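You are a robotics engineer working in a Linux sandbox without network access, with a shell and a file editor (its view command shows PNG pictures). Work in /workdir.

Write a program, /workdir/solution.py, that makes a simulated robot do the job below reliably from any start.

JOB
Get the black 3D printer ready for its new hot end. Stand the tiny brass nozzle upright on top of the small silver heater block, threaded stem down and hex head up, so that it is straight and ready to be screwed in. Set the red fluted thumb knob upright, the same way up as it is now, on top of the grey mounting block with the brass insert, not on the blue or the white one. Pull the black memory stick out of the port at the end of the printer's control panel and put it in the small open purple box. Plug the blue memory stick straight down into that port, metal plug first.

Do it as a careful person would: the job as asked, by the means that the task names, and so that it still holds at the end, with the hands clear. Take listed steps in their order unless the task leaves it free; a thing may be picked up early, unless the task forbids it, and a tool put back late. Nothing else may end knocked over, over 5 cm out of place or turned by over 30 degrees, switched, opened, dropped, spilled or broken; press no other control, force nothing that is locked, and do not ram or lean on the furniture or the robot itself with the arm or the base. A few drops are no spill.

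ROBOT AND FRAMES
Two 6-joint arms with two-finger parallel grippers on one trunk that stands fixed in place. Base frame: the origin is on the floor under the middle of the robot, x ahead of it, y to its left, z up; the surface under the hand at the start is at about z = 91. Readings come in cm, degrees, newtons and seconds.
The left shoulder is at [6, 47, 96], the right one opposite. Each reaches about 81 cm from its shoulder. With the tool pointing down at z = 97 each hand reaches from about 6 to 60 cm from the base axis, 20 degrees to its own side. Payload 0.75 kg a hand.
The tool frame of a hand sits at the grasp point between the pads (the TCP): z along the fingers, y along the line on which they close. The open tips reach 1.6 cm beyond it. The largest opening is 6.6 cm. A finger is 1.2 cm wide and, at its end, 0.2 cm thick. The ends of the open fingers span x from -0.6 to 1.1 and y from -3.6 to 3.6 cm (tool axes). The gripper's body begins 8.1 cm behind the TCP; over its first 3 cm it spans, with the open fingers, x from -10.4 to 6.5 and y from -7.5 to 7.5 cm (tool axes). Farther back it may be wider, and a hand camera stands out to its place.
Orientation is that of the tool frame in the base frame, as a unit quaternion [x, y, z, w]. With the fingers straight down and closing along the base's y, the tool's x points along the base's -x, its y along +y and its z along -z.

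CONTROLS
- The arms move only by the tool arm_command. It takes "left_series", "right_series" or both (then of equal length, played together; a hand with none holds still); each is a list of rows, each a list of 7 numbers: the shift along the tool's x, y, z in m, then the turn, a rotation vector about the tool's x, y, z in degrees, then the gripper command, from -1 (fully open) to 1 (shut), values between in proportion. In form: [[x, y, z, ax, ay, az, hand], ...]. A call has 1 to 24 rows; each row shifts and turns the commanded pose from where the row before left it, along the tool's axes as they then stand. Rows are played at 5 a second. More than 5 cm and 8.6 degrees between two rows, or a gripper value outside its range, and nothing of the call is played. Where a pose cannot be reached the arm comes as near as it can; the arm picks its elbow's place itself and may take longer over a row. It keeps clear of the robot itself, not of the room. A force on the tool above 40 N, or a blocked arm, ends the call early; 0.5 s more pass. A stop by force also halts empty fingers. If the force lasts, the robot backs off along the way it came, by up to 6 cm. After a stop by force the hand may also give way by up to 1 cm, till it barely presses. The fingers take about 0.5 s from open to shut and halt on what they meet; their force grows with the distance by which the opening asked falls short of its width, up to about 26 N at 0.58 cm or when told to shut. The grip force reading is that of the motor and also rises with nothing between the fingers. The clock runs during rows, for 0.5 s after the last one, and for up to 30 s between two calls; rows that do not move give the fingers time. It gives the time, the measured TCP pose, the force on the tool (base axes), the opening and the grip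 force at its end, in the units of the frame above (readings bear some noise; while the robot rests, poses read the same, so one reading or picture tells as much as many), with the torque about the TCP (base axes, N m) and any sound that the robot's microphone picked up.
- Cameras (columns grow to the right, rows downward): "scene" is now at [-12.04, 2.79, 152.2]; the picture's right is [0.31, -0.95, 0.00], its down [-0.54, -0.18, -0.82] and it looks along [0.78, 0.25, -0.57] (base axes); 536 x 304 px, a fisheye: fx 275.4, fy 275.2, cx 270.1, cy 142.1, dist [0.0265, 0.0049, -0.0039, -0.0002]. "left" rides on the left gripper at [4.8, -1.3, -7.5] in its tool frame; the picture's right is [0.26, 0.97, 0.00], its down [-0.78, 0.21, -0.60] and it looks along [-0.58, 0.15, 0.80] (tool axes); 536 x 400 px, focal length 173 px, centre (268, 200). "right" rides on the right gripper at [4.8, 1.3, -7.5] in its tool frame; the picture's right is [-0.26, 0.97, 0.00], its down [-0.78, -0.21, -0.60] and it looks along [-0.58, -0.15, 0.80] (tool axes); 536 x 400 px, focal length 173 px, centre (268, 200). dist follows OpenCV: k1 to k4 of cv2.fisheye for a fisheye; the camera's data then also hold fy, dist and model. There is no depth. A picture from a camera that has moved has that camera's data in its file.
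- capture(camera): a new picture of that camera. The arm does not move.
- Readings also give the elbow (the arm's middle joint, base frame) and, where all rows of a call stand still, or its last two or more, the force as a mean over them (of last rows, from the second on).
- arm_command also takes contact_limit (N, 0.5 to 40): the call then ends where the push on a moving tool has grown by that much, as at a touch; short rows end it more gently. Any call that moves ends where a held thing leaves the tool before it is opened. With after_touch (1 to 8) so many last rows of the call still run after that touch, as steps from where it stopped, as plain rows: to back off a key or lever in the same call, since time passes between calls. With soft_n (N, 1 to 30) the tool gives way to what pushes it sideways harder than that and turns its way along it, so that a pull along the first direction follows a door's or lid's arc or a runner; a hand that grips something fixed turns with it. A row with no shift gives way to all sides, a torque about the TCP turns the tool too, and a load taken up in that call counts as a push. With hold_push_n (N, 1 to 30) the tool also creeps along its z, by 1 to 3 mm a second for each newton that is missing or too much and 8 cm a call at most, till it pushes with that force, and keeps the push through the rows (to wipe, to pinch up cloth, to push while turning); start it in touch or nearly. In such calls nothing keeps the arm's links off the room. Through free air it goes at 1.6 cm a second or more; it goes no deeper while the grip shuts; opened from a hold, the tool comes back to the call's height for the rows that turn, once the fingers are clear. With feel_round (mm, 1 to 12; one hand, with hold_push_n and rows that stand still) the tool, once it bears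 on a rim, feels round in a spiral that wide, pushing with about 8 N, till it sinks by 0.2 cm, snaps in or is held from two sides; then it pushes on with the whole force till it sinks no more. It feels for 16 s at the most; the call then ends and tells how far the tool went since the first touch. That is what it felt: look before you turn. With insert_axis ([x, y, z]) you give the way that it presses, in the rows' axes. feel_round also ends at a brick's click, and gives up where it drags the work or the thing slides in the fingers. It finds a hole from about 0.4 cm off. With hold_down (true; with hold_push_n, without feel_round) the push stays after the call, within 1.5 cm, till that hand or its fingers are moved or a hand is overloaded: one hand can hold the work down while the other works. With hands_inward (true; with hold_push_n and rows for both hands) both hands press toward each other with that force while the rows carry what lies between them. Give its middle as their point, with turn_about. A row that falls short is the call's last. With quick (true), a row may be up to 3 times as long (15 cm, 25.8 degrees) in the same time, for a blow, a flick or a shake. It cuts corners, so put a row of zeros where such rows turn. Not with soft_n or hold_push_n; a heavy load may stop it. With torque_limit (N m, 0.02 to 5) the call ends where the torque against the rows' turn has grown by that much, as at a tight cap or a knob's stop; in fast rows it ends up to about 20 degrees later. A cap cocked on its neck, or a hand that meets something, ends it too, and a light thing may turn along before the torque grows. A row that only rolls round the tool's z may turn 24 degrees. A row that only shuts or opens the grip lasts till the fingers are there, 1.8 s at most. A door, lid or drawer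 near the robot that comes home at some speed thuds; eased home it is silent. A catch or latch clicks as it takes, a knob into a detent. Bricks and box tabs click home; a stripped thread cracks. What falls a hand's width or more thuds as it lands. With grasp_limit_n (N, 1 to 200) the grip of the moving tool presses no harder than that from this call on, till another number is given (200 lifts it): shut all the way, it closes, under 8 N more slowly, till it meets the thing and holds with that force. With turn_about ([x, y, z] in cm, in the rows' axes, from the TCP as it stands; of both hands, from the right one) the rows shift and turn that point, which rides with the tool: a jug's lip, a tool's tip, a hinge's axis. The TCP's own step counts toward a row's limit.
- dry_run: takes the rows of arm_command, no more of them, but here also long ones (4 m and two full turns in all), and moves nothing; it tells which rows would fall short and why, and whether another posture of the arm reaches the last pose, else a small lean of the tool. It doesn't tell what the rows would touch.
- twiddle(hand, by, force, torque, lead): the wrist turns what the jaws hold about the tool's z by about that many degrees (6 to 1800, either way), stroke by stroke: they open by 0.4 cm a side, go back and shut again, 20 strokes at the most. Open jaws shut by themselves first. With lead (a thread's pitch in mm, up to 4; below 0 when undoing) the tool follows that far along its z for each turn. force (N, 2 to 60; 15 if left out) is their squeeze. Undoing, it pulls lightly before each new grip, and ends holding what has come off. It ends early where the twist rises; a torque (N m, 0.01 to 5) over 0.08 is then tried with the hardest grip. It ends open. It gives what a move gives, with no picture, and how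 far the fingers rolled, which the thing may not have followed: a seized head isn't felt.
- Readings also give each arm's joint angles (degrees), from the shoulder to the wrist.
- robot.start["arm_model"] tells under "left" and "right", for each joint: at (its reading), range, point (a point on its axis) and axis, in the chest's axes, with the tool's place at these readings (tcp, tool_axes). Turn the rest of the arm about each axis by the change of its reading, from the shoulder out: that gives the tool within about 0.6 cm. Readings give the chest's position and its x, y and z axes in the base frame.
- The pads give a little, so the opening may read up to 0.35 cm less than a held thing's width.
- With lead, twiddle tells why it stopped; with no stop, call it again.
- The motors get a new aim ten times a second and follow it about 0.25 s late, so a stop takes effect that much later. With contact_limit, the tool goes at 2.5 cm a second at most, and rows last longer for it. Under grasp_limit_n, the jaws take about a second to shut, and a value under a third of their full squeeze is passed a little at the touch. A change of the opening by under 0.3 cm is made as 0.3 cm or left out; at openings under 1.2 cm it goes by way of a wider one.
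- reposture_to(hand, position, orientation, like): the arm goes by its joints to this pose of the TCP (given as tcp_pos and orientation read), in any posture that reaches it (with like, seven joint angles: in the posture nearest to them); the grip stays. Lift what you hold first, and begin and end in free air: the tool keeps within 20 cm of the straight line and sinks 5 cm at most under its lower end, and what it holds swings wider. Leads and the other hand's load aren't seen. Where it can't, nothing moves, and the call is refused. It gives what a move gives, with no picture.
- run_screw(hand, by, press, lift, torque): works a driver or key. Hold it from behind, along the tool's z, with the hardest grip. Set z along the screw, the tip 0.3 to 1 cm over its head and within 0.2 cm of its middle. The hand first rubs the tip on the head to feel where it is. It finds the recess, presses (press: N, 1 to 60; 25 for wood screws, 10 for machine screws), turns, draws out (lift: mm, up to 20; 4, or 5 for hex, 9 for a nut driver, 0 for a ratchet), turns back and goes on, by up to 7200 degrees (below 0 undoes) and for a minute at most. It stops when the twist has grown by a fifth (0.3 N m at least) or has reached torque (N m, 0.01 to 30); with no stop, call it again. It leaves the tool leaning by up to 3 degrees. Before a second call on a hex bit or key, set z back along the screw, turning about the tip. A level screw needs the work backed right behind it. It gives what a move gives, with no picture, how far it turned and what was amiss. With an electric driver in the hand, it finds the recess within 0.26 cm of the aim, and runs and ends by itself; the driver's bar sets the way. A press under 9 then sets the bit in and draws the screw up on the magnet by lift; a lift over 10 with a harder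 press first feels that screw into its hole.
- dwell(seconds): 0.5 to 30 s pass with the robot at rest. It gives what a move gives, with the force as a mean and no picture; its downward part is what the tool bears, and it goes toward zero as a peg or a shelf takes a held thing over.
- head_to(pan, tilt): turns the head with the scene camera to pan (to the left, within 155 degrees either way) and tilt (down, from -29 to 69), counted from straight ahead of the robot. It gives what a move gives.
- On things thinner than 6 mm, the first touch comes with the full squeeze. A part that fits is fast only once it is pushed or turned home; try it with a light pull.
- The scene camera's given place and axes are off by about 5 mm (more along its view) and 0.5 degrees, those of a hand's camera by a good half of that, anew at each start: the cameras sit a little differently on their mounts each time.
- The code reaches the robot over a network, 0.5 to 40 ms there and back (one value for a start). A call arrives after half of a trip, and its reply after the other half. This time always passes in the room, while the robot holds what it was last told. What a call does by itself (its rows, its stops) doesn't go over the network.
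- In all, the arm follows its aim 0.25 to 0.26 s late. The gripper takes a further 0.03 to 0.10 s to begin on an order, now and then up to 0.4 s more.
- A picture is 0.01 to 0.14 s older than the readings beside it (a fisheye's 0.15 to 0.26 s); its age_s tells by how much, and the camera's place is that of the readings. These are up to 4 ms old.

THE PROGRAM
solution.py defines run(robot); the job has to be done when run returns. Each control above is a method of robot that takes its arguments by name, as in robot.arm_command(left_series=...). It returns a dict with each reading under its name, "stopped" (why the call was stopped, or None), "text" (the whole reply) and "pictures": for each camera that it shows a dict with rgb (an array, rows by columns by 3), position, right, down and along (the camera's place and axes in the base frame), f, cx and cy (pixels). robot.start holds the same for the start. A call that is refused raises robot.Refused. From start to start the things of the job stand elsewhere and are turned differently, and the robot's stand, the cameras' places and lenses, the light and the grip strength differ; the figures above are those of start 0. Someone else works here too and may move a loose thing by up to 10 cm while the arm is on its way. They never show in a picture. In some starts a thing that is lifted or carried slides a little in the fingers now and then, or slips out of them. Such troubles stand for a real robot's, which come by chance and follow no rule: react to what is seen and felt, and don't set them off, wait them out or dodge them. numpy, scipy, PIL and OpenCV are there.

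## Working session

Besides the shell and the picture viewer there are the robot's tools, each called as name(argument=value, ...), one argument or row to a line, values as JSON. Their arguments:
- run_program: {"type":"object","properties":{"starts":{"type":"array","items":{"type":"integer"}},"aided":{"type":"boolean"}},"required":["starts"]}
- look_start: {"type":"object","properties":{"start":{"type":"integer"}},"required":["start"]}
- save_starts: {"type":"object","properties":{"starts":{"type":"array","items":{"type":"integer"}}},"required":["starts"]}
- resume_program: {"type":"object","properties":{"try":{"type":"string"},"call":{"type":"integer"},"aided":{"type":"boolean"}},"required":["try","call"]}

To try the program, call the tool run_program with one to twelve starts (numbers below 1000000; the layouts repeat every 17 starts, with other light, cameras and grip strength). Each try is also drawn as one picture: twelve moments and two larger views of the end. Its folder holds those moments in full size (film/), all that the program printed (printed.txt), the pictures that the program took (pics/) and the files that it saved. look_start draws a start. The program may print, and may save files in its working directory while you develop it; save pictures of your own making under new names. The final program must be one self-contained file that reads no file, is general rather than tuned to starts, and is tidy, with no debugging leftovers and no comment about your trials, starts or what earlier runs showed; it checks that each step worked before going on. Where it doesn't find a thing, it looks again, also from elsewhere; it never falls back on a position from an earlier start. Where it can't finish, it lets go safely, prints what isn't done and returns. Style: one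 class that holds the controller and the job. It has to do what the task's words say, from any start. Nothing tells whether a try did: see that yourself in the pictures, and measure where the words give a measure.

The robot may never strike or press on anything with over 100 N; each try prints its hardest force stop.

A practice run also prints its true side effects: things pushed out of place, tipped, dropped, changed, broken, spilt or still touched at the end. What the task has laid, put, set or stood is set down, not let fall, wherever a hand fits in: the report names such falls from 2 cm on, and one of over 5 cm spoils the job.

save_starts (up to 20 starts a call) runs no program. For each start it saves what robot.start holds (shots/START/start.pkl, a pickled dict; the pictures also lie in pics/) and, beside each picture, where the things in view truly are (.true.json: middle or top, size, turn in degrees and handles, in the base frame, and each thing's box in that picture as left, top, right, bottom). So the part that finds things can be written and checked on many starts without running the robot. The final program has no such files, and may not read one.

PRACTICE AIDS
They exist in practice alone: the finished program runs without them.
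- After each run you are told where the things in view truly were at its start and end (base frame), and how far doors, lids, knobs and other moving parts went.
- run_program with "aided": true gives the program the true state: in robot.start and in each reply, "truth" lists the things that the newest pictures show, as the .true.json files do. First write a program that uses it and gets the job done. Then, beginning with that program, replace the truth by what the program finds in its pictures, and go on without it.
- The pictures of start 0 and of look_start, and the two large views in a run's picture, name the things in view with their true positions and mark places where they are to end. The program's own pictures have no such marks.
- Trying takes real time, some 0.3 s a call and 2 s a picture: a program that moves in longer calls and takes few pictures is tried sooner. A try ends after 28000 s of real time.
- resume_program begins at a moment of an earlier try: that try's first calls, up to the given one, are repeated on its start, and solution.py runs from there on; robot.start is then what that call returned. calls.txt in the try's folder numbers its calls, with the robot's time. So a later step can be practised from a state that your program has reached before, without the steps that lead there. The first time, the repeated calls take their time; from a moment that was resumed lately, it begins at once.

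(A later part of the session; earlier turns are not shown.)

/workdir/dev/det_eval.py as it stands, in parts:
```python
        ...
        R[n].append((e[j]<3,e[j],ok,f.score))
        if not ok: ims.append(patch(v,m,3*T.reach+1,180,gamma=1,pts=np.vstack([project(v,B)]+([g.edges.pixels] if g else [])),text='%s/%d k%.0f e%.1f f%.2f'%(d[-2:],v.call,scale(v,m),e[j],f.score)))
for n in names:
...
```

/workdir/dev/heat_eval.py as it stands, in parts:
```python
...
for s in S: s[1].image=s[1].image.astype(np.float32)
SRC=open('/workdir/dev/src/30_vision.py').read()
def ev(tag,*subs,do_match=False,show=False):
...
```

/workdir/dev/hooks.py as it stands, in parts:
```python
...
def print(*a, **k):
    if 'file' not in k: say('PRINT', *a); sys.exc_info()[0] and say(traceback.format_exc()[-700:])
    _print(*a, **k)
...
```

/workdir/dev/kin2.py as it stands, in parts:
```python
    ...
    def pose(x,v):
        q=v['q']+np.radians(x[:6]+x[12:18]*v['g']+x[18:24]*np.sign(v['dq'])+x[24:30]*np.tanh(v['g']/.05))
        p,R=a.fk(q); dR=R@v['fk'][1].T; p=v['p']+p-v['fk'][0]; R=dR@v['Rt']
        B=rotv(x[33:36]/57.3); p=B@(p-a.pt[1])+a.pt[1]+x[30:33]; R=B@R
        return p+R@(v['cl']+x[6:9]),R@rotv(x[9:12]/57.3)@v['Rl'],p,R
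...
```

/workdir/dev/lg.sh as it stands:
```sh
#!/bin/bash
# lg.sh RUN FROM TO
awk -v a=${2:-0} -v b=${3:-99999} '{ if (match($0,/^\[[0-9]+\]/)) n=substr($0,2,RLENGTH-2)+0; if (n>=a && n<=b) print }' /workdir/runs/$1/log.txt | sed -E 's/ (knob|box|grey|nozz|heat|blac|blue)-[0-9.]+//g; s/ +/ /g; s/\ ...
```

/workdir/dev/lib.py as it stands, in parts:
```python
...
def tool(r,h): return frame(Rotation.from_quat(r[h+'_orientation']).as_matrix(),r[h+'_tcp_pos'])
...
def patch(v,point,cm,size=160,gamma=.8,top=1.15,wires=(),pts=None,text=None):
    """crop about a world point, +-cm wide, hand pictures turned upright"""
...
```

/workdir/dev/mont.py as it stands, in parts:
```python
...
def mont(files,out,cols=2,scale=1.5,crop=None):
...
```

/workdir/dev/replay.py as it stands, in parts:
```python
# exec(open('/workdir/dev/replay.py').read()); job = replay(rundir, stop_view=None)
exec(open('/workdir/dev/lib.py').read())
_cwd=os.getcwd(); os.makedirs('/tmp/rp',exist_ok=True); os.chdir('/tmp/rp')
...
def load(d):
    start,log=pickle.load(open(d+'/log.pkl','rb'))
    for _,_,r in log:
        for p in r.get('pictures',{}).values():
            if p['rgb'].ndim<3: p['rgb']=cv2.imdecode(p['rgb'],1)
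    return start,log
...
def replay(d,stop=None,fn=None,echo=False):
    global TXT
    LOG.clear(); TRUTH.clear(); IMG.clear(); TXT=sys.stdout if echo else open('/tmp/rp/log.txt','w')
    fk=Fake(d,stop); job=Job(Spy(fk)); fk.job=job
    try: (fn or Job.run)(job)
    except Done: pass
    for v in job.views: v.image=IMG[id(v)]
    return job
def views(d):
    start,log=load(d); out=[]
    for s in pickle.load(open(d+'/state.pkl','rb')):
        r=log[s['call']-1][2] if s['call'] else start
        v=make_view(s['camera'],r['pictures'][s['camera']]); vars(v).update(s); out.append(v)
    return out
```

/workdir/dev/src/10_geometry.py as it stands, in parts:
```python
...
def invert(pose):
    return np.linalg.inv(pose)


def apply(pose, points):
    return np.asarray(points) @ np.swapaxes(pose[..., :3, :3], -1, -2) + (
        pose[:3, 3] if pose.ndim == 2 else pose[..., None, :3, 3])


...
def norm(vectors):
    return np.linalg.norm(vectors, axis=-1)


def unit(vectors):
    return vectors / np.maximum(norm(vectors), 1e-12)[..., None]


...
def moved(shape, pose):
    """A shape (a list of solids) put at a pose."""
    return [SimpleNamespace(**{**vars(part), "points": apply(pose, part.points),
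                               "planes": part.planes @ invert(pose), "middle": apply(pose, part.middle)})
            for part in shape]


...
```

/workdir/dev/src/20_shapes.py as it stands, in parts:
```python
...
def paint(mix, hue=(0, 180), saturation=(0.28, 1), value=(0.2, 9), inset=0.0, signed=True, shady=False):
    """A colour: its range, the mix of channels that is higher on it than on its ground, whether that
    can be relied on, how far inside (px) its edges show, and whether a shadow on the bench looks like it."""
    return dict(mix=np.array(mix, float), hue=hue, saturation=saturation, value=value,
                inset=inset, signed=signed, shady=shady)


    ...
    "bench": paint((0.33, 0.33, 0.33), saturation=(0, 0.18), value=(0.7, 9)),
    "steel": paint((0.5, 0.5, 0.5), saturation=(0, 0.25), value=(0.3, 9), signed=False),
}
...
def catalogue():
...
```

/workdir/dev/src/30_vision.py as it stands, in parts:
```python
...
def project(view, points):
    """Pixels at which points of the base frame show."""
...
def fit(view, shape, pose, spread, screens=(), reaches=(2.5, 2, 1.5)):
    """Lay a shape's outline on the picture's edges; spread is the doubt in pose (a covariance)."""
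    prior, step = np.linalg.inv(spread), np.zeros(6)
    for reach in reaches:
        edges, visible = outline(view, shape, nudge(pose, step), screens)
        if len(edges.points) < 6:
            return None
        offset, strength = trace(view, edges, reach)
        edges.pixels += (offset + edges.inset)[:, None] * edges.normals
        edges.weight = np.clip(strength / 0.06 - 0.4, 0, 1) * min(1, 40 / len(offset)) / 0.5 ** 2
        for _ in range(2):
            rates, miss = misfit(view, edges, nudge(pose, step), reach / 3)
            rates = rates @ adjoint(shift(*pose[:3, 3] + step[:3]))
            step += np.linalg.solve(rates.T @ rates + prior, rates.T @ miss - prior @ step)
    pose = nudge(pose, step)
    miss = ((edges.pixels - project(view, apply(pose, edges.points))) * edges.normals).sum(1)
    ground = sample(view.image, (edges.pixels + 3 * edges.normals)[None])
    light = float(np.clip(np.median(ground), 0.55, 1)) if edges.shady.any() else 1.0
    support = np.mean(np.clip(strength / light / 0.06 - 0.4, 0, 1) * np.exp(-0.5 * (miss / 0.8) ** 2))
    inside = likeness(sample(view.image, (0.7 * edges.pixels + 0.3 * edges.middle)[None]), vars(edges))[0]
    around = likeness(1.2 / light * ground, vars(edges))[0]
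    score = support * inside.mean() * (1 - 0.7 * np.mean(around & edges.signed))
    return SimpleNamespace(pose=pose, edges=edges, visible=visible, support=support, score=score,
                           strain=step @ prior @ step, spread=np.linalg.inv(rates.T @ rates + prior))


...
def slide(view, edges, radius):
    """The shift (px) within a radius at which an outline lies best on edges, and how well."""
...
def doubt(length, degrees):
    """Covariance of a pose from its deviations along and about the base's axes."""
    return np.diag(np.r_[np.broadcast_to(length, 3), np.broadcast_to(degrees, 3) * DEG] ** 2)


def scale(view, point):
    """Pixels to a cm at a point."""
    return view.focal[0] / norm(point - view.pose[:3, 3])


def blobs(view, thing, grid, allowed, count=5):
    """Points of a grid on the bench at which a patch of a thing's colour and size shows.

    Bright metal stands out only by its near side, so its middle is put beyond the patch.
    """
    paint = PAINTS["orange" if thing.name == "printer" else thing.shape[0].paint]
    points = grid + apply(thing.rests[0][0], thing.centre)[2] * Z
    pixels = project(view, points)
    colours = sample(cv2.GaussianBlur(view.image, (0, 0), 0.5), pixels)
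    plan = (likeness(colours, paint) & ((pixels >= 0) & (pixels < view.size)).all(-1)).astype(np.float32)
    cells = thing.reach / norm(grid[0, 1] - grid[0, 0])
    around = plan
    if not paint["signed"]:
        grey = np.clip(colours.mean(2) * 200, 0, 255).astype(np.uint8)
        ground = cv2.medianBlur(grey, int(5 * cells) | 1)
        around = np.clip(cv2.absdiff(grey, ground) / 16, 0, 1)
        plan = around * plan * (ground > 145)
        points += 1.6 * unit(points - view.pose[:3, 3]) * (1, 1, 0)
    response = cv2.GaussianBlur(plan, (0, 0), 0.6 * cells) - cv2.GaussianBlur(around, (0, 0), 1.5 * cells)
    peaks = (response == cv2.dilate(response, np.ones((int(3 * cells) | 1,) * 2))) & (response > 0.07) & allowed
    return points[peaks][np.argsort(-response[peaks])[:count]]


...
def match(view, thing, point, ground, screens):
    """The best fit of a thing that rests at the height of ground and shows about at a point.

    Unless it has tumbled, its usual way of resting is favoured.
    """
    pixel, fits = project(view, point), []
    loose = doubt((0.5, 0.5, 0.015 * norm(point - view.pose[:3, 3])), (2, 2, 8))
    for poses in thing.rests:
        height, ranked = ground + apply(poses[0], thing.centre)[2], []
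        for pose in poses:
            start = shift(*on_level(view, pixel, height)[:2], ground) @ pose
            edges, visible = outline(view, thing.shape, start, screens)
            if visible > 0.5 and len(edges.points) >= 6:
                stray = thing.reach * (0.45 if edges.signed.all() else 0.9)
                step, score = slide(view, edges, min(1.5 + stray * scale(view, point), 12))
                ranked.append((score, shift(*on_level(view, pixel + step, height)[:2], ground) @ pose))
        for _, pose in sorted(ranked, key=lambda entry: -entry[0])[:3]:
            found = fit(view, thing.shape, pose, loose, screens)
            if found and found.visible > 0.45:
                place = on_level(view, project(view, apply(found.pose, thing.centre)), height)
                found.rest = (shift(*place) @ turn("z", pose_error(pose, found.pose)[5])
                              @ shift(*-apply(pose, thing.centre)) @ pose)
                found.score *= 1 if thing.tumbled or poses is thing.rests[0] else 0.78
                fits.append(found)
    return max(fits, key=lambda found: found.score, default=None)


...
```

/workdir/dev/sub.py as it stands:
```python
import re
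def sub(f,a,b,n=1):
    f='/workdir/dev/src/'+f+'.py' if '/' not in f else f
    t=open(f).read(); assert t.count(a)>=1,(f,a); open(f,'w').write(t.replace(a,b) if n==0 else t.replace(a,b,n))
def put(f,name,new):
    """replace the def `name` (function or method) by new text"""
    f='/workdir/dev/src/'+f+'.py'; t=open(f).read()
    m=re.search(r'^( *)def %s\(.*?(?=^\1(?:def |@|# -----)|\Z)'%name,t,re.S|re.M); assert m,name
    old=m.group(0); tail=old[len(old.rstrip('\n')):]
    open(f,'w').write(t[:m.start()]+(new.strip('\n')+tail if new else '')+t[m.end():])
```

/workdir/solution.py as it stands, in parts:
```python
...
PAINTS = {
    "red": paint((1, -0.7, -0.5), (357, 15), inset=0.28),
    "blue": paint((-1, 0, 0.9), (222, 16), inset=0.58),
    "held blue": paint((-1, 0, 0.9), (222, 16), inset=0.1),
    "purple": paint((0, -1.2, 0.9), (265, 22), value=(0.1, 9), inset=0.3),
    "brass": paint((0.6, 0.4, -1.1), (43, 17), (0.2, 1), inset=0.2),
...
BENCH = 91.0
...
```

View /workdir/v/m.png

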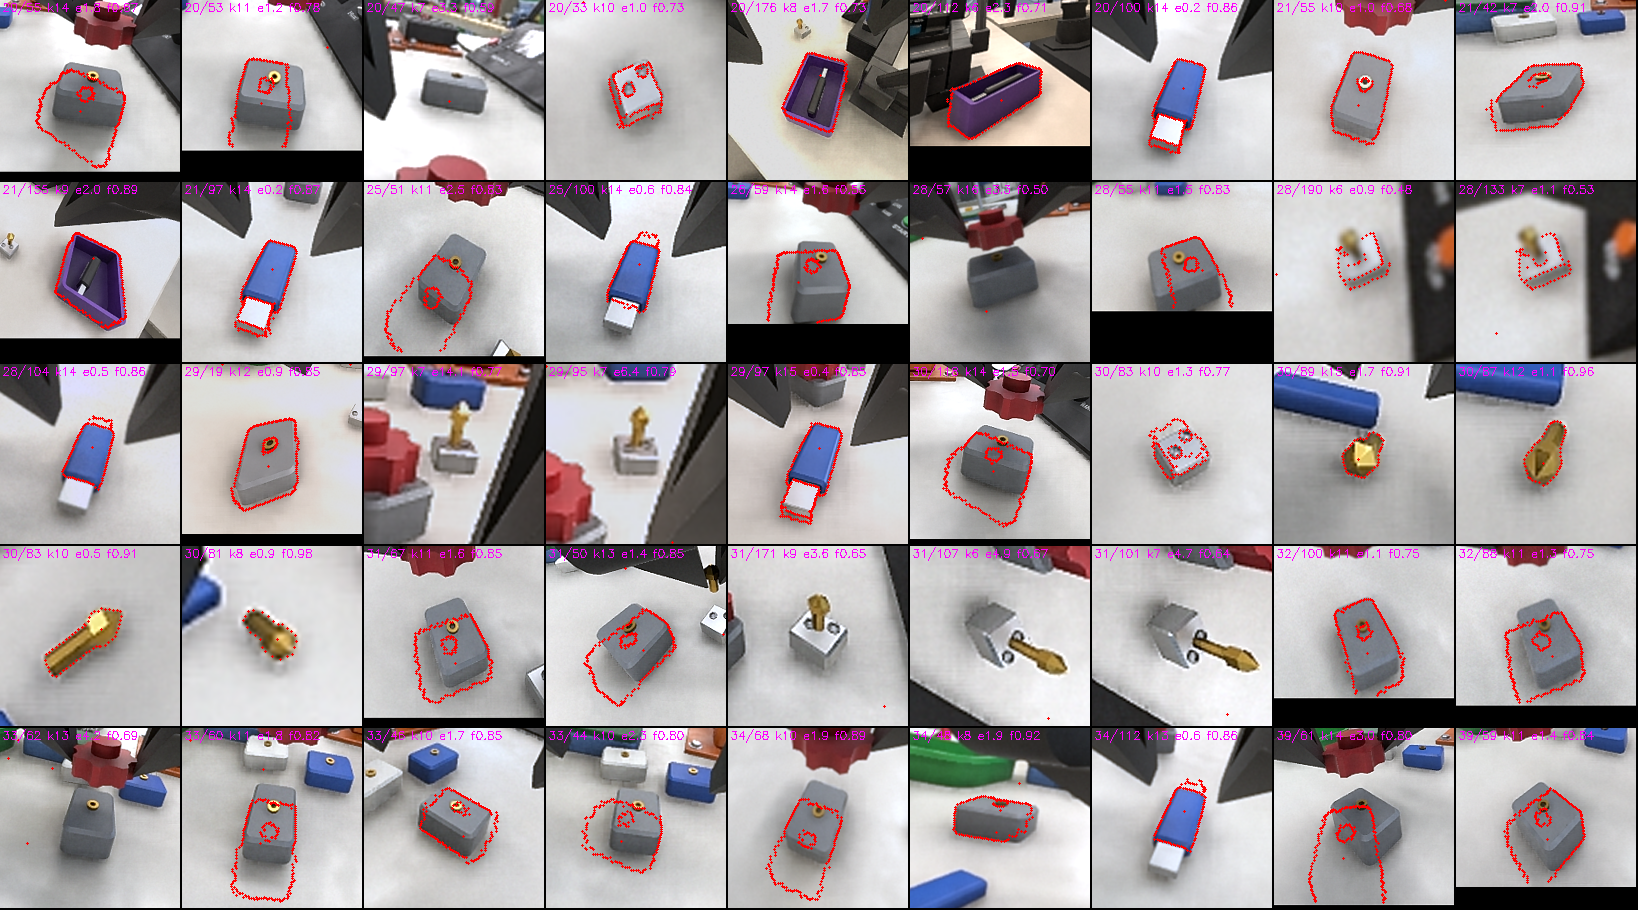

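```bash
cd /workdir && cat > dev/det_set.py <<'E'
exec(open('/workdir/dev/replay.py').read())
C=catalogue(); names=['grey block','blue stick','box','nozzle','heater']; out={n:[] for n in names}
grid=np.stack(np.meshgrid(np.arange(15, 85, 0.25), np.arange(-70, 70, 0.25), BENCH, indexing="ij"), -1)[:, :, 0]
for d in sorted(glob.glob('/workdir/runs/017*')+glob.glob('/workdir/runs/018*')):
    V=views(d); last=V[-1].things
    x,y,_=np.moveaxis(apply(invert(last['printer']),grid),-1,0)
    allowed=(((y > -1.5) & (x < 4)) | (y > 5.5) | (x < -6)) & np.any([norm(grid-(6,s,96))<76 for s in(47,-47)],0)
    for n in names:
      T=C[n]; got=[]
      for k,v in list(enumerate(V))[::-1]:
        t=v.truth.get(n)
        if k<4 or n not in v.things or not t or t['centre'][2]>92.5: continue
        if n=='heater' and v.truth.get('nozzle',{}).get('centre',[0,0,0])[2]>92.9 and not (v.load and v.load[0]=='nozzle'): continue
        poses=dict(v.things); P=poses[n]; m=apply(P,T.centre)
        if v.load: poses[v.load[0]]=v.tool@v.load[1]
        if norm(m[:2]-t['centre'][:2])>1.0 or unit(m-v.pose[:3,3])@v.pose[:3,2]<.45 or scale(v,m)<3: continue
        scr=v.screens+[p for q,Q in poses.items() if q!=n for p in moved(C[q].body,Q)]
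        f=fit(v,T.shape,P,doubt(.2,2),scr)
        if not f or f.visible<.85 or f.score<.55: continue
        w=SimpleNamespace(**vars(v)); w.scr=scr; w.truth=None; w.image=v.image.astype(np.float16)
        got.append((d[14:],w,P,f.score,np.packbits(allowed),scale(v,m)))
      got.sort(key=lambda g:-g[5])
      out[n]+=[got[i][:5] for i in sorted({0,1,len(got)//2,len(got)-2}) if 0<=i<len(got)]
for n in names: pickle.dump(out[n],open('/tmp/det_%s.pkl'%n[:4],'wb')); print(n,len(out[n]))
E
python3 dev/det_set.py; cat > dev/det_try.py <<'E'
exec(open('/workdir/dev/lib.py').read())
grid=np.stack(np.meshgrid(np.arange(15, 85, 0.25), np.arange(-70, 70, 0.25), BENCH, indexing="ij"), -1)[:, :, 0]
SRC=open('/workdir/dev/src/30_vision.py').read(); C=catalogue()
def ev(n,tag,*subs,show=False):
    T=C[n]; S=pickle.load(open('/tmp/det_%s.pkl'%n[:4],'rb')); code=SRC
    for a,b in subs: assert a in code,a; code=code.replace(a,b)
    exec(code,globals()); R=[]; t=time.time(); ims=[]
    for d,v,P,sc,al in S:
        v.image=v.image.astype(np.float32)
        al=np.unpackbits(al)[:grid[...,0].size].reshape(grid.shape[:2])>0; m=apply(P,T.centre)
        B=blobs(v,T,grid,al,5); e=norm((B-m)[:,:2]) if len(B) else np.array([9.]); k=e.argmin()
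        T.tumbled=abs(P[2,2])<.7 and n=='nozzle'
        g=match(v,T,B[k],BENCH,v.scr) if e[k]<3.5 else None
        ok=bool(g) and norm((apply(g.rest,T.centre)-m)[:2])<.6 and g.score>sc-.12 and g.rest[:3,2]@P[:3,2]>.9
        R.append((e[k]<3.5,k,e[k],ok,scale(v,m)))
        if show and not ok: ims.append(patch(v,m,3*T.reach+1,180,gamma=1,pts=np.vstack([project(v,B)]+([g.edges.pixels] if g else [])),text='%s/%d k%.0f e%.1f f%.2f'%(d[-2:],v.call,scale(v,m),e[k],sc)))
    R=np.array(R,float); h=R[:,0]>0; near=R[:,4]>7.5
    print('%-10s %-14s found %.2f rank %.2f err50/90 near %s far %s matched near %.2f far %.2f t %.0f'%(n,tag,h.mean(),R[h,1].mean(),np.percentile(R[h&near,2],[50,90]),np.percentile(R[h&~near,2],[50,90]),R[near,3].mean(),R[~near,3].mean(),time.time()-t),flush=True)
    if ims: mont(ims[:27],'/workdir/v/m.png',9,1)
E
cat > /tmp/t7.py <<'E'
exec(open('/workdir/dev/det_try.py').read())
wide=("found = fit(view, thing.shape, pose, loose, screens)","found = fit(view, thing.shape, pose, loose, screens, (max(0.4 * scale(view, point), 2.5), 2.5, 2, 1.5))")
for n in ('blue stick','box','nozzle','heater'): ev(n,'base'); ev(n,'wide',wide)
n='grey block'
sh=lambda k:("    response = cv2","    if paint['shady']: points += %s * unit(points - view.pose[:3, 3]) * (1, 1, 0)\n    response = cv2"%k)
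rel=lambda k,w:("    around = plan\n","""    if paint['shady']:
        grey = np.clip(colours.mean(2) * 200, 0, 255).astype(np.uint8)
        plan *= grey < %s * cv2.medianBlur(grey, int(%s * cells) | 1)
    around = plan
"""%(k,w))
big=("stray = thing.reach * (0.45 if edges.signed.all() else 0.9)","stray = thing.reach * (0.45 if edges.signed.all() and not edges.shady.any() else 0.9)"),("point), 12))","point), 18))")
ev(n,'base'); ev(n,'wide',wide); ev(n,'sh1.6',wide,sh(1.6)); ev(n,'rel.85',wide,rel(.85,7)); ev(n,'rel.85 sh1',wide,rel(.85,7),sh(1)); ev(n,'sh1.6 big',wide,sh(1.6),*big);  ev(n,'rel sh1 big',wide,rel(.85,7),sh(1),*big)
E
python3 /tmp/t7.py
```

```text
grey block 96
blue stick 77
box 93
nozzle 94
heater 92
blue stick base           found 1.00 rank 0.01 err50/90 near [0.27 0.64] far [0.19 0.39] matched near 0.80 far 1.00 t 15
blue stick wide           found 1.00 rank 0.01 err50/90 near [0.27 0.64] far [0.19 0.39] matched near 0.98 far 1.00 t 16
box        base           found 0.97 rank 0.00 err50/90 near [0.89 1.43] far [2.34 3.02] matched near 0.94 far 0.88 t 8
box        wide           found 0.97 rank 0.00 err50/90 near [0.89 1.43] far [2.34 3.02] matched near 0.96 far 0.88 t 8
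nozzle     base           found 1.00 rank 0.14 err50/90 near [0.18 0.52] far [0.16 0.69] matched near 0.98 far 1.00 t 9
nozzle     wide           found 1.00 rank 0.14 err50/90 near [0.18 0.52] far [0.16 0.69] matched near 1.00 far 1.00 t 9
heater     base           found 0.99 rank 0.37 err50/90 near [0.56 1.18] far [0.51 0.99] matched near 0.82 far 0.97 t 12
heater     wide           found 0.99 rank 0.37 err50/90 near [0.56 1.18] far [0.51 0.99] matched near 0.85 far 0.97 t 13
grey block base           found 0.95 rank 0.48 err50/90 near [1.4  2.67] far [1.53 2.55] matched near 0.25 far 0.85 t 8
grey block wide           found 0.95 rank 0.48 err50/90 near [1.4  2.67] far [1.53 2.55] matched near 0.36 far 0.88 t 9
grey block sh1.6          found 0.95 rank 0.46 err50/90 near [0.52 2.02] far [0.45 1.38] matched near 0.75 far 0.93 t 9
grey block rel.85         found 0.99 rank 0.14 err50/90 near [1.22 1.92] far [1.36 2.25] matched near 0.60 far 0.93 t 9
grey block rel.85 sh1     found 0.99 rank 0.09 err50/90 near [0.66 1.3 ] far [0.71 1.46] matched near 0.87 far 0.98 t 10
grey block sh1.6 big      found 0.95 rank 0.46 err50/90 near [0.52 2.02] far [0.45 1.38] matched near 0.80 far 0.93 t 11
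grey block rel sh1 big    found 0.99 rank 0.09 err50/90 near [0.66 1.3 ] far [0.71 1.46] matched near 0.95 far 0.98 t 12
```

```bash
cd /workdir && python3 - <<'E'
exec(open('dev/sub.py').read())
sub('20_shapes','value=(0.3, 9), signed=False)','value=(0.3, 9), signed=False, shady=True)')
sub('30_vision','if edges.shady.any() else','if edges.shady.mean() > 0.5 else')
sub('30_vision','''    Bright metal stands out only by its near side, so its middle is put beyond the patch.
''','''    A shady colour is told from the bench around it, and mostly by its near side.
''')
sub('30_vision','''    if not paint["signed"]:
        grey = np.clip(colours.mean(2) * 200, 0, 255).astype(np.uint8)
        ground = cv2.medianBlur(grey, int(5 * cells) | 1)
        around = np.clip(cv2.absdiff(grey, ground) / 16, 0, 1)
        plan = around * plan * (ground > 145)
        points += 1.6 * unit(points - view.pose[:3, 3]) * (1, 1, 0)
''','''    if paint["shady"]:
        grey = np.clip(colours.mean(2) * 200, 0, 255).astype(np.uint8)
        ground = cv2.medianBlur(grey, int(6 * cells) | 1)
        around = plan * (grey < 0.85 * ground) if paint["signed"] else np.clip(cv2.absdiff(grey, ground) / 16, 0, 1)
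        plan = around * plan * (ground > 135)
        points += 1.5 * unit(points - view.pose[:3, 3]) * (1, 1, 0)
''')
sub('30_vision','''    pixel, fits = project(view, point), []
''','''    pixel, size, fits = project(view, point), scale(view, point), []
    stray = thing.reach * (0.9 if PAINTS[thing.shape[0].paint]["shady"] else 0.45)
''')
sub('30_vision','''                stray = thing.reach * (0.45 if edges.signed.all() else 0.9)
                step, score = slide(view, edges, min(1.5 + stray * scale(view, point), 12))
''','''                step, score = slide(view, edges, min(1.5 + stray * size, 16))
''')
sub('30_vision','found = fit(view, thing.shape, pose, loose, screens)','found = fit(view, thing.shape, pose, loose, screens, (max(0.4 * size, 2.5), 2.5, 2, 1.5))')
E
cat > /tmp/t7.py <<'E'
exec(open('/workdir/dev/det_try.py').read())
for n in ('blue stick','box','nozzle','grey block','heater'): ev(n,'base',show=True)
ev('heater','5',("int(6 * cells)","int(5 * cells)"))
ev('heater','top6',("[:3]:\n            found","[:6]:\n            found"))
E
python3 /tmp/t7.py
```

```text
blue stick base           found 1.00 rank 0.01 err50/90 near [0.27 0.64] far [0.19 0.39] matched near 0.93 far 1.00 t 14
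box        base           found 0.97 rank 0.00 err50/90 near [0.89 1.43] far [2.34 3.02] matched near 0.98 far 0.88 t 8
nozzle     base           found 1.00 rank 0.14 err50/90 near [0.18 0.52] far [0.16 0.69] matched near 1.00 far 1.00 t 9
grey block base           found 0.99 rank 0.05 err50/90 near [0.42 0.93] far [0.43 1.35] matched near 0.96 far 0.98 t 11
heater     base           found 0.98 rank 0.56 err50/90 near [0.59 1.16] far [0.58 0.97] matched near 0.92 far 0.94 t 14
heater     5              found 0.99 rank 0.44 err50/90 near [0.57 1.1 ] far [0.53 0.89] matched near 0.95 far 0.97 t 14
heater     top6           found 0.98 rank 0.56 err50/90 near [0.59 1.16] far [0.58 0.97] matched near 0.93 far 0.94 t 17
```

View /workdir/v/m.png

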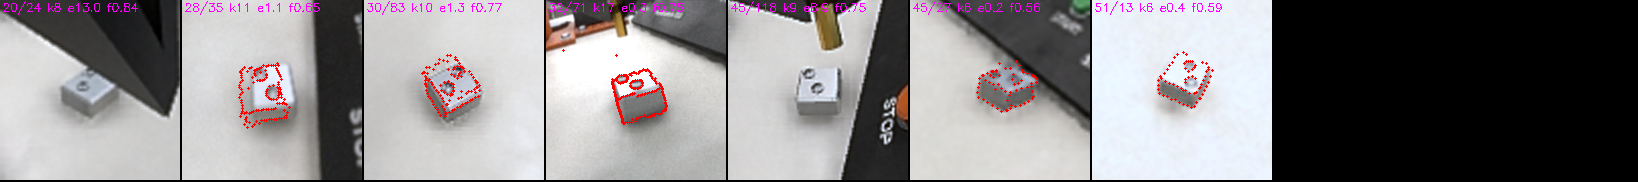

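```bash
cd /workdir && python3 - <<'E'
exec(open('dev/sub.py').read())
sub('30_vision','int(6 * cells)','int(5 * cells)')
sub('30_vision','["shady"] else 0.45)','["shady"] else 0.6)')
E
cat > /tmp/t7.py <<'E'
exec(open('/workdir/dev/det_try.py').read())
for n in ('blue stick','box','nozzle','grey block','heater'): ev(n,'base')
E
python3 /tmp/t7.py; cat dev/e_push.py dev/sub.py
```

```text
blue stick base           found 1.00 rank 0.01 err50/90 near [0.27 0.64] far [0.19 0.39] matched near 0.98 far 1.00 t 14
box        base           found 0.97 rank 0.00 err50/90 near [0.89 1.43] far [2.34 3.02] matched near 0.98 far 0.88 t 9
nozzle     base           found 1.00 rank 0.14 err50/90 near [0.18 0.52] far [0.16 0.69] matched near 1.00 far 1.00 t 9
grey block base           found 0.98 rank 0.02 err50/90 near [0.4  0.81] far [0.42 1.37] matched near 0.96 far 0.95 t 11
heater     base           found 0.99 rank 0.44 err50/90 near [0.57 1.1 ] far [0.53 0.89] matched near 0.95 far 0.97 t 13
def experiment(job):
    arm = job.arms['right']; arm.grip = 1.0; arm.play[1] = 1
    def show(t):
        job.robot.capture(camera='right'); r = job.note(job.robot.dwell(seconds=0.5)); print(t, apply(job.tool(arm), PAD), r['right_force'], r.get('right_mean force'), tpose('blue stick'), r.get('sound'))
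    show('start')
    for k in range(7):
        job.sink(arm, 0.25); show('sink %d' % k)
    job.sink(arm, -1.2); show('back')
    job.open_to(arm, 2.0); show('open')
    job.robot.dwell(seconds=3); show('later')
import re
def sub(f,a,b,n=1):
    f='/workdir/dev/src/'+f+'.py' if '/' not in f else f
    t=open(f).read(); assert t.count(a)>=1,(f,a); open(f,'w').write(t.replace(a,b) if n==0 else t.replace(a,b,n))
def put(f,name,new):
    """replace the def `name` (function or method) by new text"""
    f='/workdir/dev/src/'+f+'.py'; t=open(f).read()
    m=re.search(r'^( *)def %s\(.*?(?=^\1(?:def |@|# -----)|\Z)'%name,t,re.S|re.M); assert m,name
    old=m.group(0); tail=old[len(old.rstrip('\n')):]
    open(f,'w').write(t[:m.start()]+(new.strip('\n')+tail if new else '')+t[m.end():])
```

```bash
cd /workdir && W=150 dev/lg.sh 018_start43 163 192; cat dev/src/35_bundle.py | head -60
```

```text
[163] load True slid [0.04 0.02 -0.03 0.02 0.44 0.15] err [-0.59 -0.4 0.08] tilt 0.9 2
[163] view right prin-0.85 knob*0.95[-0.2 -0.36 -0.03] grey*0.94[-0.23 -0.34 0.]
[163] foot True before [0.02 0.18 1.08] after [0.17 0.17 1.] axis [-2.28 -0.87] (array([0.2, 0.2, 3.6]), 2)
[163] ==== pull
[164] sank -0.01 of -0.80 tip [51.04 -14.76 100.7] F [12.1, 11.7, -0.1] w 0.78 None
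[165] sank -0.46 of -0.80 tip [50.87 -14.84 101.16] F [6.8, 7.0, -3.8] w 0.78 None
[166] sank -0.98 of -0.80 tip [50.88 -14.92 102.14] F [13.6, 12.9, 2.1] w 0.78 None
[168] settled [0.03 0.1 -1.09 -0.77 0.94 -0.19] tip [50.93 -14.99 101.77] F [-15.0, -13.2, -7.4] w 0.78
[169] sank 0.29 of 0.69 tip [51.01 -15.03 101.48] F [-3.7, -3.0, 2.7] w 0.78 None
[171] sank 0.57 of 0.80 tip [50.97 -14.88 100.62] F [-8.3, -8.2, 0.3] w 0.78 None
[172] sank 0.01 of 0.25 tip [51.04 -14.85 100.61] F [-13.6, -12.3, -2.1] w 0.78 None
[173] sank 0.16 of 0.25 tip [51.08 -14.84 100.45] F [-7.3, -6.7, 3.1] w 0.78 None
[174] sank 0.08 of 0.25 tip [51.1 -14.88 100.37] F [-5.0, -4.3, 5.8] w 0.78 None
[175] sank 0.07 of 0.25 tip [51.14 -14.86 100.3] F [-10.1, -9.5, 2.4] w 0.78 None
[176] sank 0.10 of 0.25 tip [51.16 -14.86 100.2] F [-0.3, 0.9, 11.3] w 0.78 None
[177] sank 0.11 of 0.25 tip [51.18 -14.87 100.09] F [-8.7, -8.7, 6.9] w 0.78 None
[178] sank 0.02 of 0.25 tip [51.19 -14.87 100.07] F [0.1, 0.9, 14.3] w 0.78 None
[179] sank 0.31 of 0.25 tip [51.19 -14.86 99.76] F [-4.9, -4.4, 10.4] w 0.78 None
[180] sank 0.08 of 0.25 tip [51.21 -14.85 99.68] F [-0.3, 1.3, 15.6] w 0.78 None
[181] sank 0.01 of 0.25 tip [51.22 -14.84 99.67] F [-3.4, -1.3, 16.6] w 0.78 None
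[181] landed [0.13 0.02 -0.01] aim [-0.11 0.01]
[181] ==== push_home
[182] sank -0.00 of 0.25 tip [51.22 -14.84 99.67] F [-11.4, -9.1, 13.0] w 0.78 None
[183] sank 0.01 of 0.25 tip [51.23 -14.84 99.66] F [-16.7, -14.8, 10.8] w 0.78 None
[184] sank -0.00 of 0.25 tip [51.24 -14.83 99.67] F [-11.1, -9.4, 17.2] w 0.78 None
[185] sank 0.00 of 0.25 tip [51.25 -14.82 99.67] F [-13.6, -10.5, 16.9] w 0.78 None
[186] sank 0.02 of 0.25 tip [51.24 -14.81 99.65] F [-11.9, -9.3, 22.2] w 0.78 None
[187] load True slid [0.01 0. -0.1 0.14 0.79 0.13] err [-0.46 -0.36 0.05] tilt 1.5 4
[187] view right prin-0.85 knob*0.95[-0.2 -0.36 -0.04] grey*0.94[-0.23 -0.35 0.]
[188] sank -0.03 of -0.10 tip [51.22 -14.8 99.68] F [-9.0, -7.6, 5.7] w 0.78 None
[190] truth: blue stick c[51.2, -14.5, 99.1] tilt 5 yaw -178.0 z[96.5, 101.8]
[192] view right prin*0.85[-0.42 -0.3] knob*0.95[-0.2 -0.36 -0.04] grey*0.94[-0.23 -0.34 0.] heat*0.77[-0.21 -0.28 0.06]
[192] plugged at [-0.01 -0.03 0.06 -2.13 5.4 0.72] blue stick c[51.2, -14.5, 99.1] tilt 5 yaw -178.0 z[96.5, 101.8]
[192] == plugged blue stick True blue stick c[51.2, -14.5, 99.1] tilt 5 yaw -178.0 z[96.5, 101.8]
# ---------------------------------------------------------------- calibration
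# The motors' readings are some degrees off. The errors of the arms and cameras and the
# places of the things are therefore estimated together, from all outlines seen so far.


def unknown(*sigma):
    """Numbers to be estimated, expected to be zero within sigma."""
    return SimpleNamespace(value=np.zeros(len(sigma)), sigma=np.array(sigma, float))


def unknown_pose(length, degrees):
    return unknown(*np.broadcast_to(length, 3), *np.broadcast_to(degrees, 3) * DEG)


def arm_errors():
    return SimpleNamespace(zero=unknown(*np.array((1, 1, 1, 1.5, 2.5, 3)) * DEG),
                           base=unknown_pose((0.4, 0.3, 0.2), 0.3), mount=unknown_pose((0.2, 0.2, 0.4), 0.35))


def true_base(arm):
    return shift(*arm.shoulder) @ from_twist(arm.errors.base.value) @ shift(*-arm.shoulder)


def true_frames(arm, joints):
    """Where the links and the tool truly are at these readings."""
    base = true_base(arm)
    return [base @ pose for pose in link_frames(arm, joints + arm.errors.zero.value)]


def readings_for(arm, pose):
    """The joint readings at which the tool truly has a pose (or a stack of them)."""
    return inverse(arm, invert(true_base(arm)) @ pose) - arm.errors.zero.value


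def aim_view(view):
    """Set a view's pose by the present estimates, and list how each unknown moves it."""
    if view.arm is None:
        view.pose = view.read @ from_twist(view.mount.value) @ from_twist(view.slack.value)
        view.links = [(view.mount, adjoint(view.pose)), (view.slack, adjoint(view.pose))]
        return
    errors = view.arm.errors
    frames = true_frames(view.arm, view.joints)
    view.tool = frames[-1] @ shift(z=-15) @ from_twist(view.slack.value) @ shift(z=15)
    view.pose = view.tool @ invert(forward(view.arm, view.joints)) @ view.read @ from_twist(view.mount.value)
    points, axes = joint_lines(frames)
    twists = np.hstack([np.cross(points, axes), axes]).T
    view.links = [(view.mount, adjoint(view.pose)), (view.slack, adjoint(view.tool @ shift(z=-15))),
                  (errors.zero, twists), (errors.base, adjoint(shift(*view.arm.shoulder)))]


def spot(pose, length=(5, 5, 0.02), degrees=(0.2, 0.2, 60)):
    """A place at which something rests; checked_at is the scale at which other ways to rest were last tried."""
    return SimpleNamespace(anchor=pose, pose=pose, error=unknown_pose(length, degrees), checked_at=np.inf)


def links_of(view, place):
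    """How each unknown moves a place (or, with none, the fingers) as a view's camera sees it."""
    camera = [(item, -rate) for item, rate in view.links]
    return camera[:1] if place is None else camera + [(place.error, adjoint(shift(*place.pose[:3, 3])))]
```

```bash
cd /workdir; wc -l dev/src/*; cat dev/src/80_job*
```

```text
   13 dev/src/00_head.py
  210 dev/src/10_geometry.py
  149 dev/src/20_shapes.py
  266 dev/src/30_vision.py
  100 dev/src/35_bundle.py
  179 dev/src/40_reach.py
  254 dev/src/50_see.py
  159 dev/src/60_move.py
  249 dev/src/70_handle.py
  263 dev/src/80_job.py
    4 dev/src/90_main.py
 1846 total
    # ------------------------------------------------------------ the job

    def survey(self):
        """Find the printer, then look the bench over from above; this also calibrates both arms."""
        printer = self.things["printer"]
        for camera in ("scene", "left", "right"):
            self.study(camera, self.robot.start["pictures"][camera])
        for pan in (0, -25, 25):
            if printer.merit < 0.5:
                self.note(self.robot.head_to(pan=pan, tilt=40))
                self.look("scene")
        if not printer.spot:
            raise RuntimeError("the printer is not in sight")
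        for arm in self.arms.values():
            self.park(arm)
        self.note(self.robot.head_to(pan=0, tilt=42))
        self.look("scene")
        for hand, x, y, height, yaw in (("right", 0, 5, 15, -20), ("right", -3, 14, 17, 35),
                                        ("left", 5, 11, 17, 0), ("left", -4, 24, 15, 40), ("left", 8, 27, 15, -35)):
            self.view_from(apply(printer.spot.pose, (x, y, 1)), [self.arms[hand]], height, yaw)

    def stands(self, thing):
        """Whether a thing is seen to stand upright on the middle of its stand."""
        stand, top = self.things[STANDS[thing.name][0]], STANDS[thing.name][1]
        if stand.last_place is None:
            self.find(stand)
        self.find(thing)
        offset = thing.spot.pose[:3, 3] - np.r_[stand.last_place[:2], BENCH + top]
        return norm(offset[:2]) < 0.45 * stand.reach and abs(offset[2]) < 0.4 and thing.spot.pose[2, 2] > np.cos(8 * DEG)

    def revisit(self, thing):
        """Look at a thing again. If it no longer shows in its place, it will have to be found anew."""
        if thing.spot and self.view_from(apply(thing.spot.pose, thing.centre), self.arms.values(), 8) is not thing.seen:
            thing.merit = min(thing.merit, 0.5)

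    def goals_on(self, target, goals):
        self.find(target)
        return on(target.spot.pose, goals)

    def stand(self, thing):
        """Stand a thing upright on its stand."""
        stand, goals = self.things[STANDS[thing.name][0]], upright(STANDS[thing.name][1])
        arm = self.holder(thing) or self.fetch(thing, grips_of(thing.name), lambda: self.goals_on(stand, goals),
                                               self.arms.values())
        self.put(arm, stand, goals)

    def port_grip(self):
        """The arm and the grip that bring a stick to the port most easily, even if it is held askew."""
        grips, obstacles, ways = tail_grips(), self.bodies("blue stick", "black stick"), []
        for arm in self.arms.values():
            costs = grips.cost + sum(np.minimum(ease(arm, self.seat() @ turn("y", skew * DEG) @ grips.poses,
                                                     grips.width + GAP, obstacles), 30) for skew in (-7, 0, 7))
            ways.append((costs.min(), arm, grips.poses[costs.argmin()]))
        return min(ways, key=lambda way: way[0])[1:]

    def over_port(self, arm, grip):
        """Look at the port, ready to take what is in it."""
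        self.open_to(arm, 3.6)
        self.travel(arm, above(arm, self.seat() @ grip, HOVER))
        return self.look(arm.hand)

    def unplug(self, arm, stick, grip):
        """Grip the stick that sits in the port and pull it out."""
        self.over_port(arm, grip)
        self.follow(arm, [above(arm, self.seat() @ grip, LIFT)], 1.2)
        self.close_in(arm, self.seat() @ grip)
        self.grasp(arm, stick, self.seat(), grip, 0.9)
        self.in_port = None
        self.pull(arm)
        self.rise(arm, self.seat() @ grip)

    def pull(self, arm):
        """Draw the held stick straight up out of the port."""
        tool = self.tool(arm)
        for _ in range(8):
            self.sink(arm, -0.8)
            if self.height_over(arm, tool) > DEPTH + 0.4:
                return
        self.leave_in_port(arm)
        raise RuntimeError("the stick does not come out")

    def leave_in_port(self, arm):
        stick = arm.load.thing
        self.let_go(arm)
        self.in_port, stick.spot = stick.name, None
        self.rise(arm, self.tool(arm))

    def stowed(self, stick):
        """Whether a stick is seen to lie in the box."""
        box, opening = self.things["box"], block(np.linspace(-3, 3, 25), np.linspace(-2, 2, 17), [2.56])
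        for yaw in (0, 45) if stick.name != self.in_port else ():
            self.find(box)
            view = self.view_from(apply(box.spot.pose, box.centre), self.arms.values(), 11, yaw, 10)
            if view and box.seen is view:
                points = apply(box.spot.pose, opening)
                clear = in_sight(view, points) & ~hidden(view.screens, view.pose[:3, 3], points, 0.3)
                foreign = ~likeness(sample(view.image, project(view, points)[None]), PAINTS["purple"])[0]
                if np.mean(clear & foreign) > 0.08:
                    self.forget(stick)
                    stick.merit = 1.0
                    return True
        stick.merit = min(stick.merit, 0.5) if stick.spot else 0.0
        return False

    def stow(self, stick):
        """Pull a stick out of the port and lay it in the box."""
        box, goals, arm = self.things["box"], laid(stick, 0.25, (-12, 0, 12, 168, 180, 192)), self.holder(stick)
        if not arm and (stick.tumbled or stick.failed_grips):
            self.in_port = stick.name if self.sight_port(self.over_port(*self.port_grip())) is None else None
        if not arm and self.in_port:
            self.forget(stick)
            plan = self.plan(stick, self.seat(), tail_grips(), self.goals_on(box, goals), self.arms.values())
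            arm, grip = (plan.arm, plan.grip) if plan else self.port_grip()
            self.unplug(arm, stick, grip)
        arm = arm or self.fetch(stick, grips_of(stick.name), lambda: self.goals_on(box, goals), self.arms.values())
        self.put(arm, box, goals)

    def meetings(self, taker, grip):
        """Poses of a stick in the air, over the open bench, at which an arm can take it by a grip."""
        places = apply(self.things["printer"].spot.pose, block((-12, -6, 0), (13, 19, 25, 31, 37), [14]))
        tools = pinch(places, range(0, 360, 30), range(0, 91, 15), 0.9)
        tools = (tools[:, None] @ turn("z", np.array((0, 90, -90)) * DEG)).reshape(-1, 4, 4)
        joints, before = readings_for(taker, tools), readings_for(taker, tools @ shift(z=-8))
        tools = tools[(effort(taker, joints) < 4) & np.isfinite(effort(taker, before)) & (before[:, 1] < joints[:, 1])]
        costs = ease(taker, tools, np.full(len(tools), 4.4), self.bodies("blue stick"))
        return select(choices(tools @ invert(grip), costs), np.isfinite(costs))

    def hand_over(self, giver, taker, grip, meetings):
        """Pass a stick from one hand to the other."""
        load, stick = giver.load, giver.load.thing

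        def sighted():
            self.look(giver.hand)
            stick.spot = place = spot(self.tool(giver) @ load.pose, 0.25, 3)
            self.look(taker.hand)
            stick.spot = None
            return place.pose

        self.look(giver.hand)
        way = self.way_to(giver, meetings)
        self.travel(giver, readings_for(giver, way.goal @ way.grip))
        self.open_to(taker, 4.4)
        self.travel(taker, raised(taker, readings_for(taker, self.tool(giver) @ load.pose @ grip @ shift(z=-8)), 2))
        self.follow(taker, [raised(taker, readings_for(taker, sighted() @ grip @ shift(z=-3.5)), 1.3)], 1.2)
        pose = sighted()
        self.close_in(taker, pose @ grip)
        self.grasp(taker, stick, pose, grip, 0.9)
        giver.load = None
        self.open_to(giver, load.width + 1.8)
        self.glide(giver, self.tool(giver) @ shift(z=-6))

    def insert(self, arm):
        """Feed the plug into the port and push it home. Where it lands on the rim, see how far off and try again.

        The hand aims a little short, as it drifts outward when it comes down and presses.
        """
        load, aim = arm.load, -0.12 * unit((self.seat()[:3, 3] - arm.shoulder) * (1, 1, 0))
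        goal = self.hover(arm, self.things["printer"], choices((SEAT @ shift(z=DEPTH))[None]))
        self.follow(arm, [above(arm, goal @ invert(load.pose), LIFT)], 1.2)
        seat = self.sight_port(self.look(arm.hand))
        seat = self.seat() if seat is None else seat
        for _ in range(8):
            self.land(arm, shift(*aim + DEPTH * Z) @ seat @ invert(load.pose))
            if (self.tool(arm) @ load.pose)[2, 3] < seat[2, 3] + 0.7 * DEPTH:
                if self.push_home(arm):
                    return
            else:
                self.sight_foot(self.look(arm.hand), load, seat[2, 3] + DEPTH)
                aim -= np.clip(0.4 * (self.tool(arm) @ load.pose - seat)[:3, 3], -0.1, 0.1) * (1, 1, 0)
            self.pull(arm)
        self.rise(arm, self.tool(arm))
        raise RuntimeError("the plug does not go into the port")

    def land(self, arm, tool):
        """Come down on a tool pose as exactly as can be, and press lightly."""
        self.settle(arm, tool)
        if self.height_over(arm, tool) > 0.7:
            self.sink(arm, self.height_over(arm, tool) - 0.4)
            self.trim(arm, tool)
        self.sink(arm, self.height_over(arm, tool) + 0.3)
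        self.press(arm, 2)

    def push_home(self, arm):
        """Push the held stick firmly down, harder if it stays high. Returns whether it was seen in and left there."""
        for limit in (0.3, 0.55):
            self.press(arm, 5)
            self.look(arm.hand)
            pose = invert(self.seat()) @ self.tool(arm) @ arm.load.pose
            if pose[2, 2] < np.cos(10 * DEG):
                break
            if pose[2, 3] < limit * DEPTH:
                self.sink(arm, -0.1)
                self.leave_in_port(arm)
                return True
        return False

    def plugged(self, stick):
        """Whether a stick is seen to sit in the port, straight and right down."""
        if self.in_port != stick.name:
            return False
        pose = self.sight_plugged(stick)
        if pose is None:
            self.in_port = None
            self.lose(stick, self.seat()[:3, 3])
            return False
        offset = invert(self.seat()) @ pose
        return offset[2, 3] < 0.35 * DEPTH and offset[2, 2] > np.cos(7 * DEG)

    def plug(self, stick):
        """Plug a stick in. The arm that reaches it on the bench hands it to the one that reaches the port."""
        taker, grip = self.port_grip()
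        giver = self.other(taker)
        if self.in_port == stick.name:
            self.unplug(taker, stick, grip)
        elif self.in_port:
            raise LookupError("the port is not free")
        if not taker.load:
            meetings = self.meetings(taker, grip)
            self.park(taker)
            if not giver.load:
                self.fetch(stick, sharing(grips_of(stick.name), giver, taker, grip), lambda: meetings, [giver])
            self.hand_over(giver, taker, grip, meetings)
        self.park(giver)
        return self.insert(taker)

    def attempt(self, action, *things):
        """Run an action. Returns its result, or None after saying what went wrong."""
        try:
            return action(*things)
        except (RuntimeError, ValueError, self.robot.Refused) as trouble:
            print(f"Trouble: {trouble}.")
            return None

    def achieve(self, thing, holds, work):
        """Work on a thing until its step is seen to hold. Returns whether it does."""
        try:
            for count in range(6):
                if not self.holder(thing) and self.attempt(holds, thing):
                    return True
                self.attempt(work, thing)
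                if count % 2:
                    self.attempt(self.unload)
            return not self.holder(thing) and self.attempt(holds, thing)
        except LookupError as trouble:
            print(f"Trouble: {trouble}.")
            self.attempt(self.unload)
            return False

    def run(self):
        steps = (("nozzle", self.stands, self.stand, "stand the nozzle on the heater block"),
                 ("knob", self.stands, self.stand, "set the knob on the grey block"),
                 ("black stick", self.stowed, self.stow, "put the black stick in the box"),
                 ("blue stick", self.plugged, self.plug, "plug the blue stick in"))
        undone = [text for *_, text in steps]
        self.attempt(self.survey)
        for checking in (False, True) if self.things["printer"].spot else ():
            for name in STANDS if checking else ():
                self.attempt(self.revisit, self.things[name])
            undone = [text for name, holds, work, text in steps if not self.achieve(self.things[name], holds, work)]
        for arm in self.arms.values():
            self.attempt(self.unload)
            self.attempt(self.park, arm)
        print("Not done: " + "; ".join(undone) + "." if undone else "The printer is ready.")
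```

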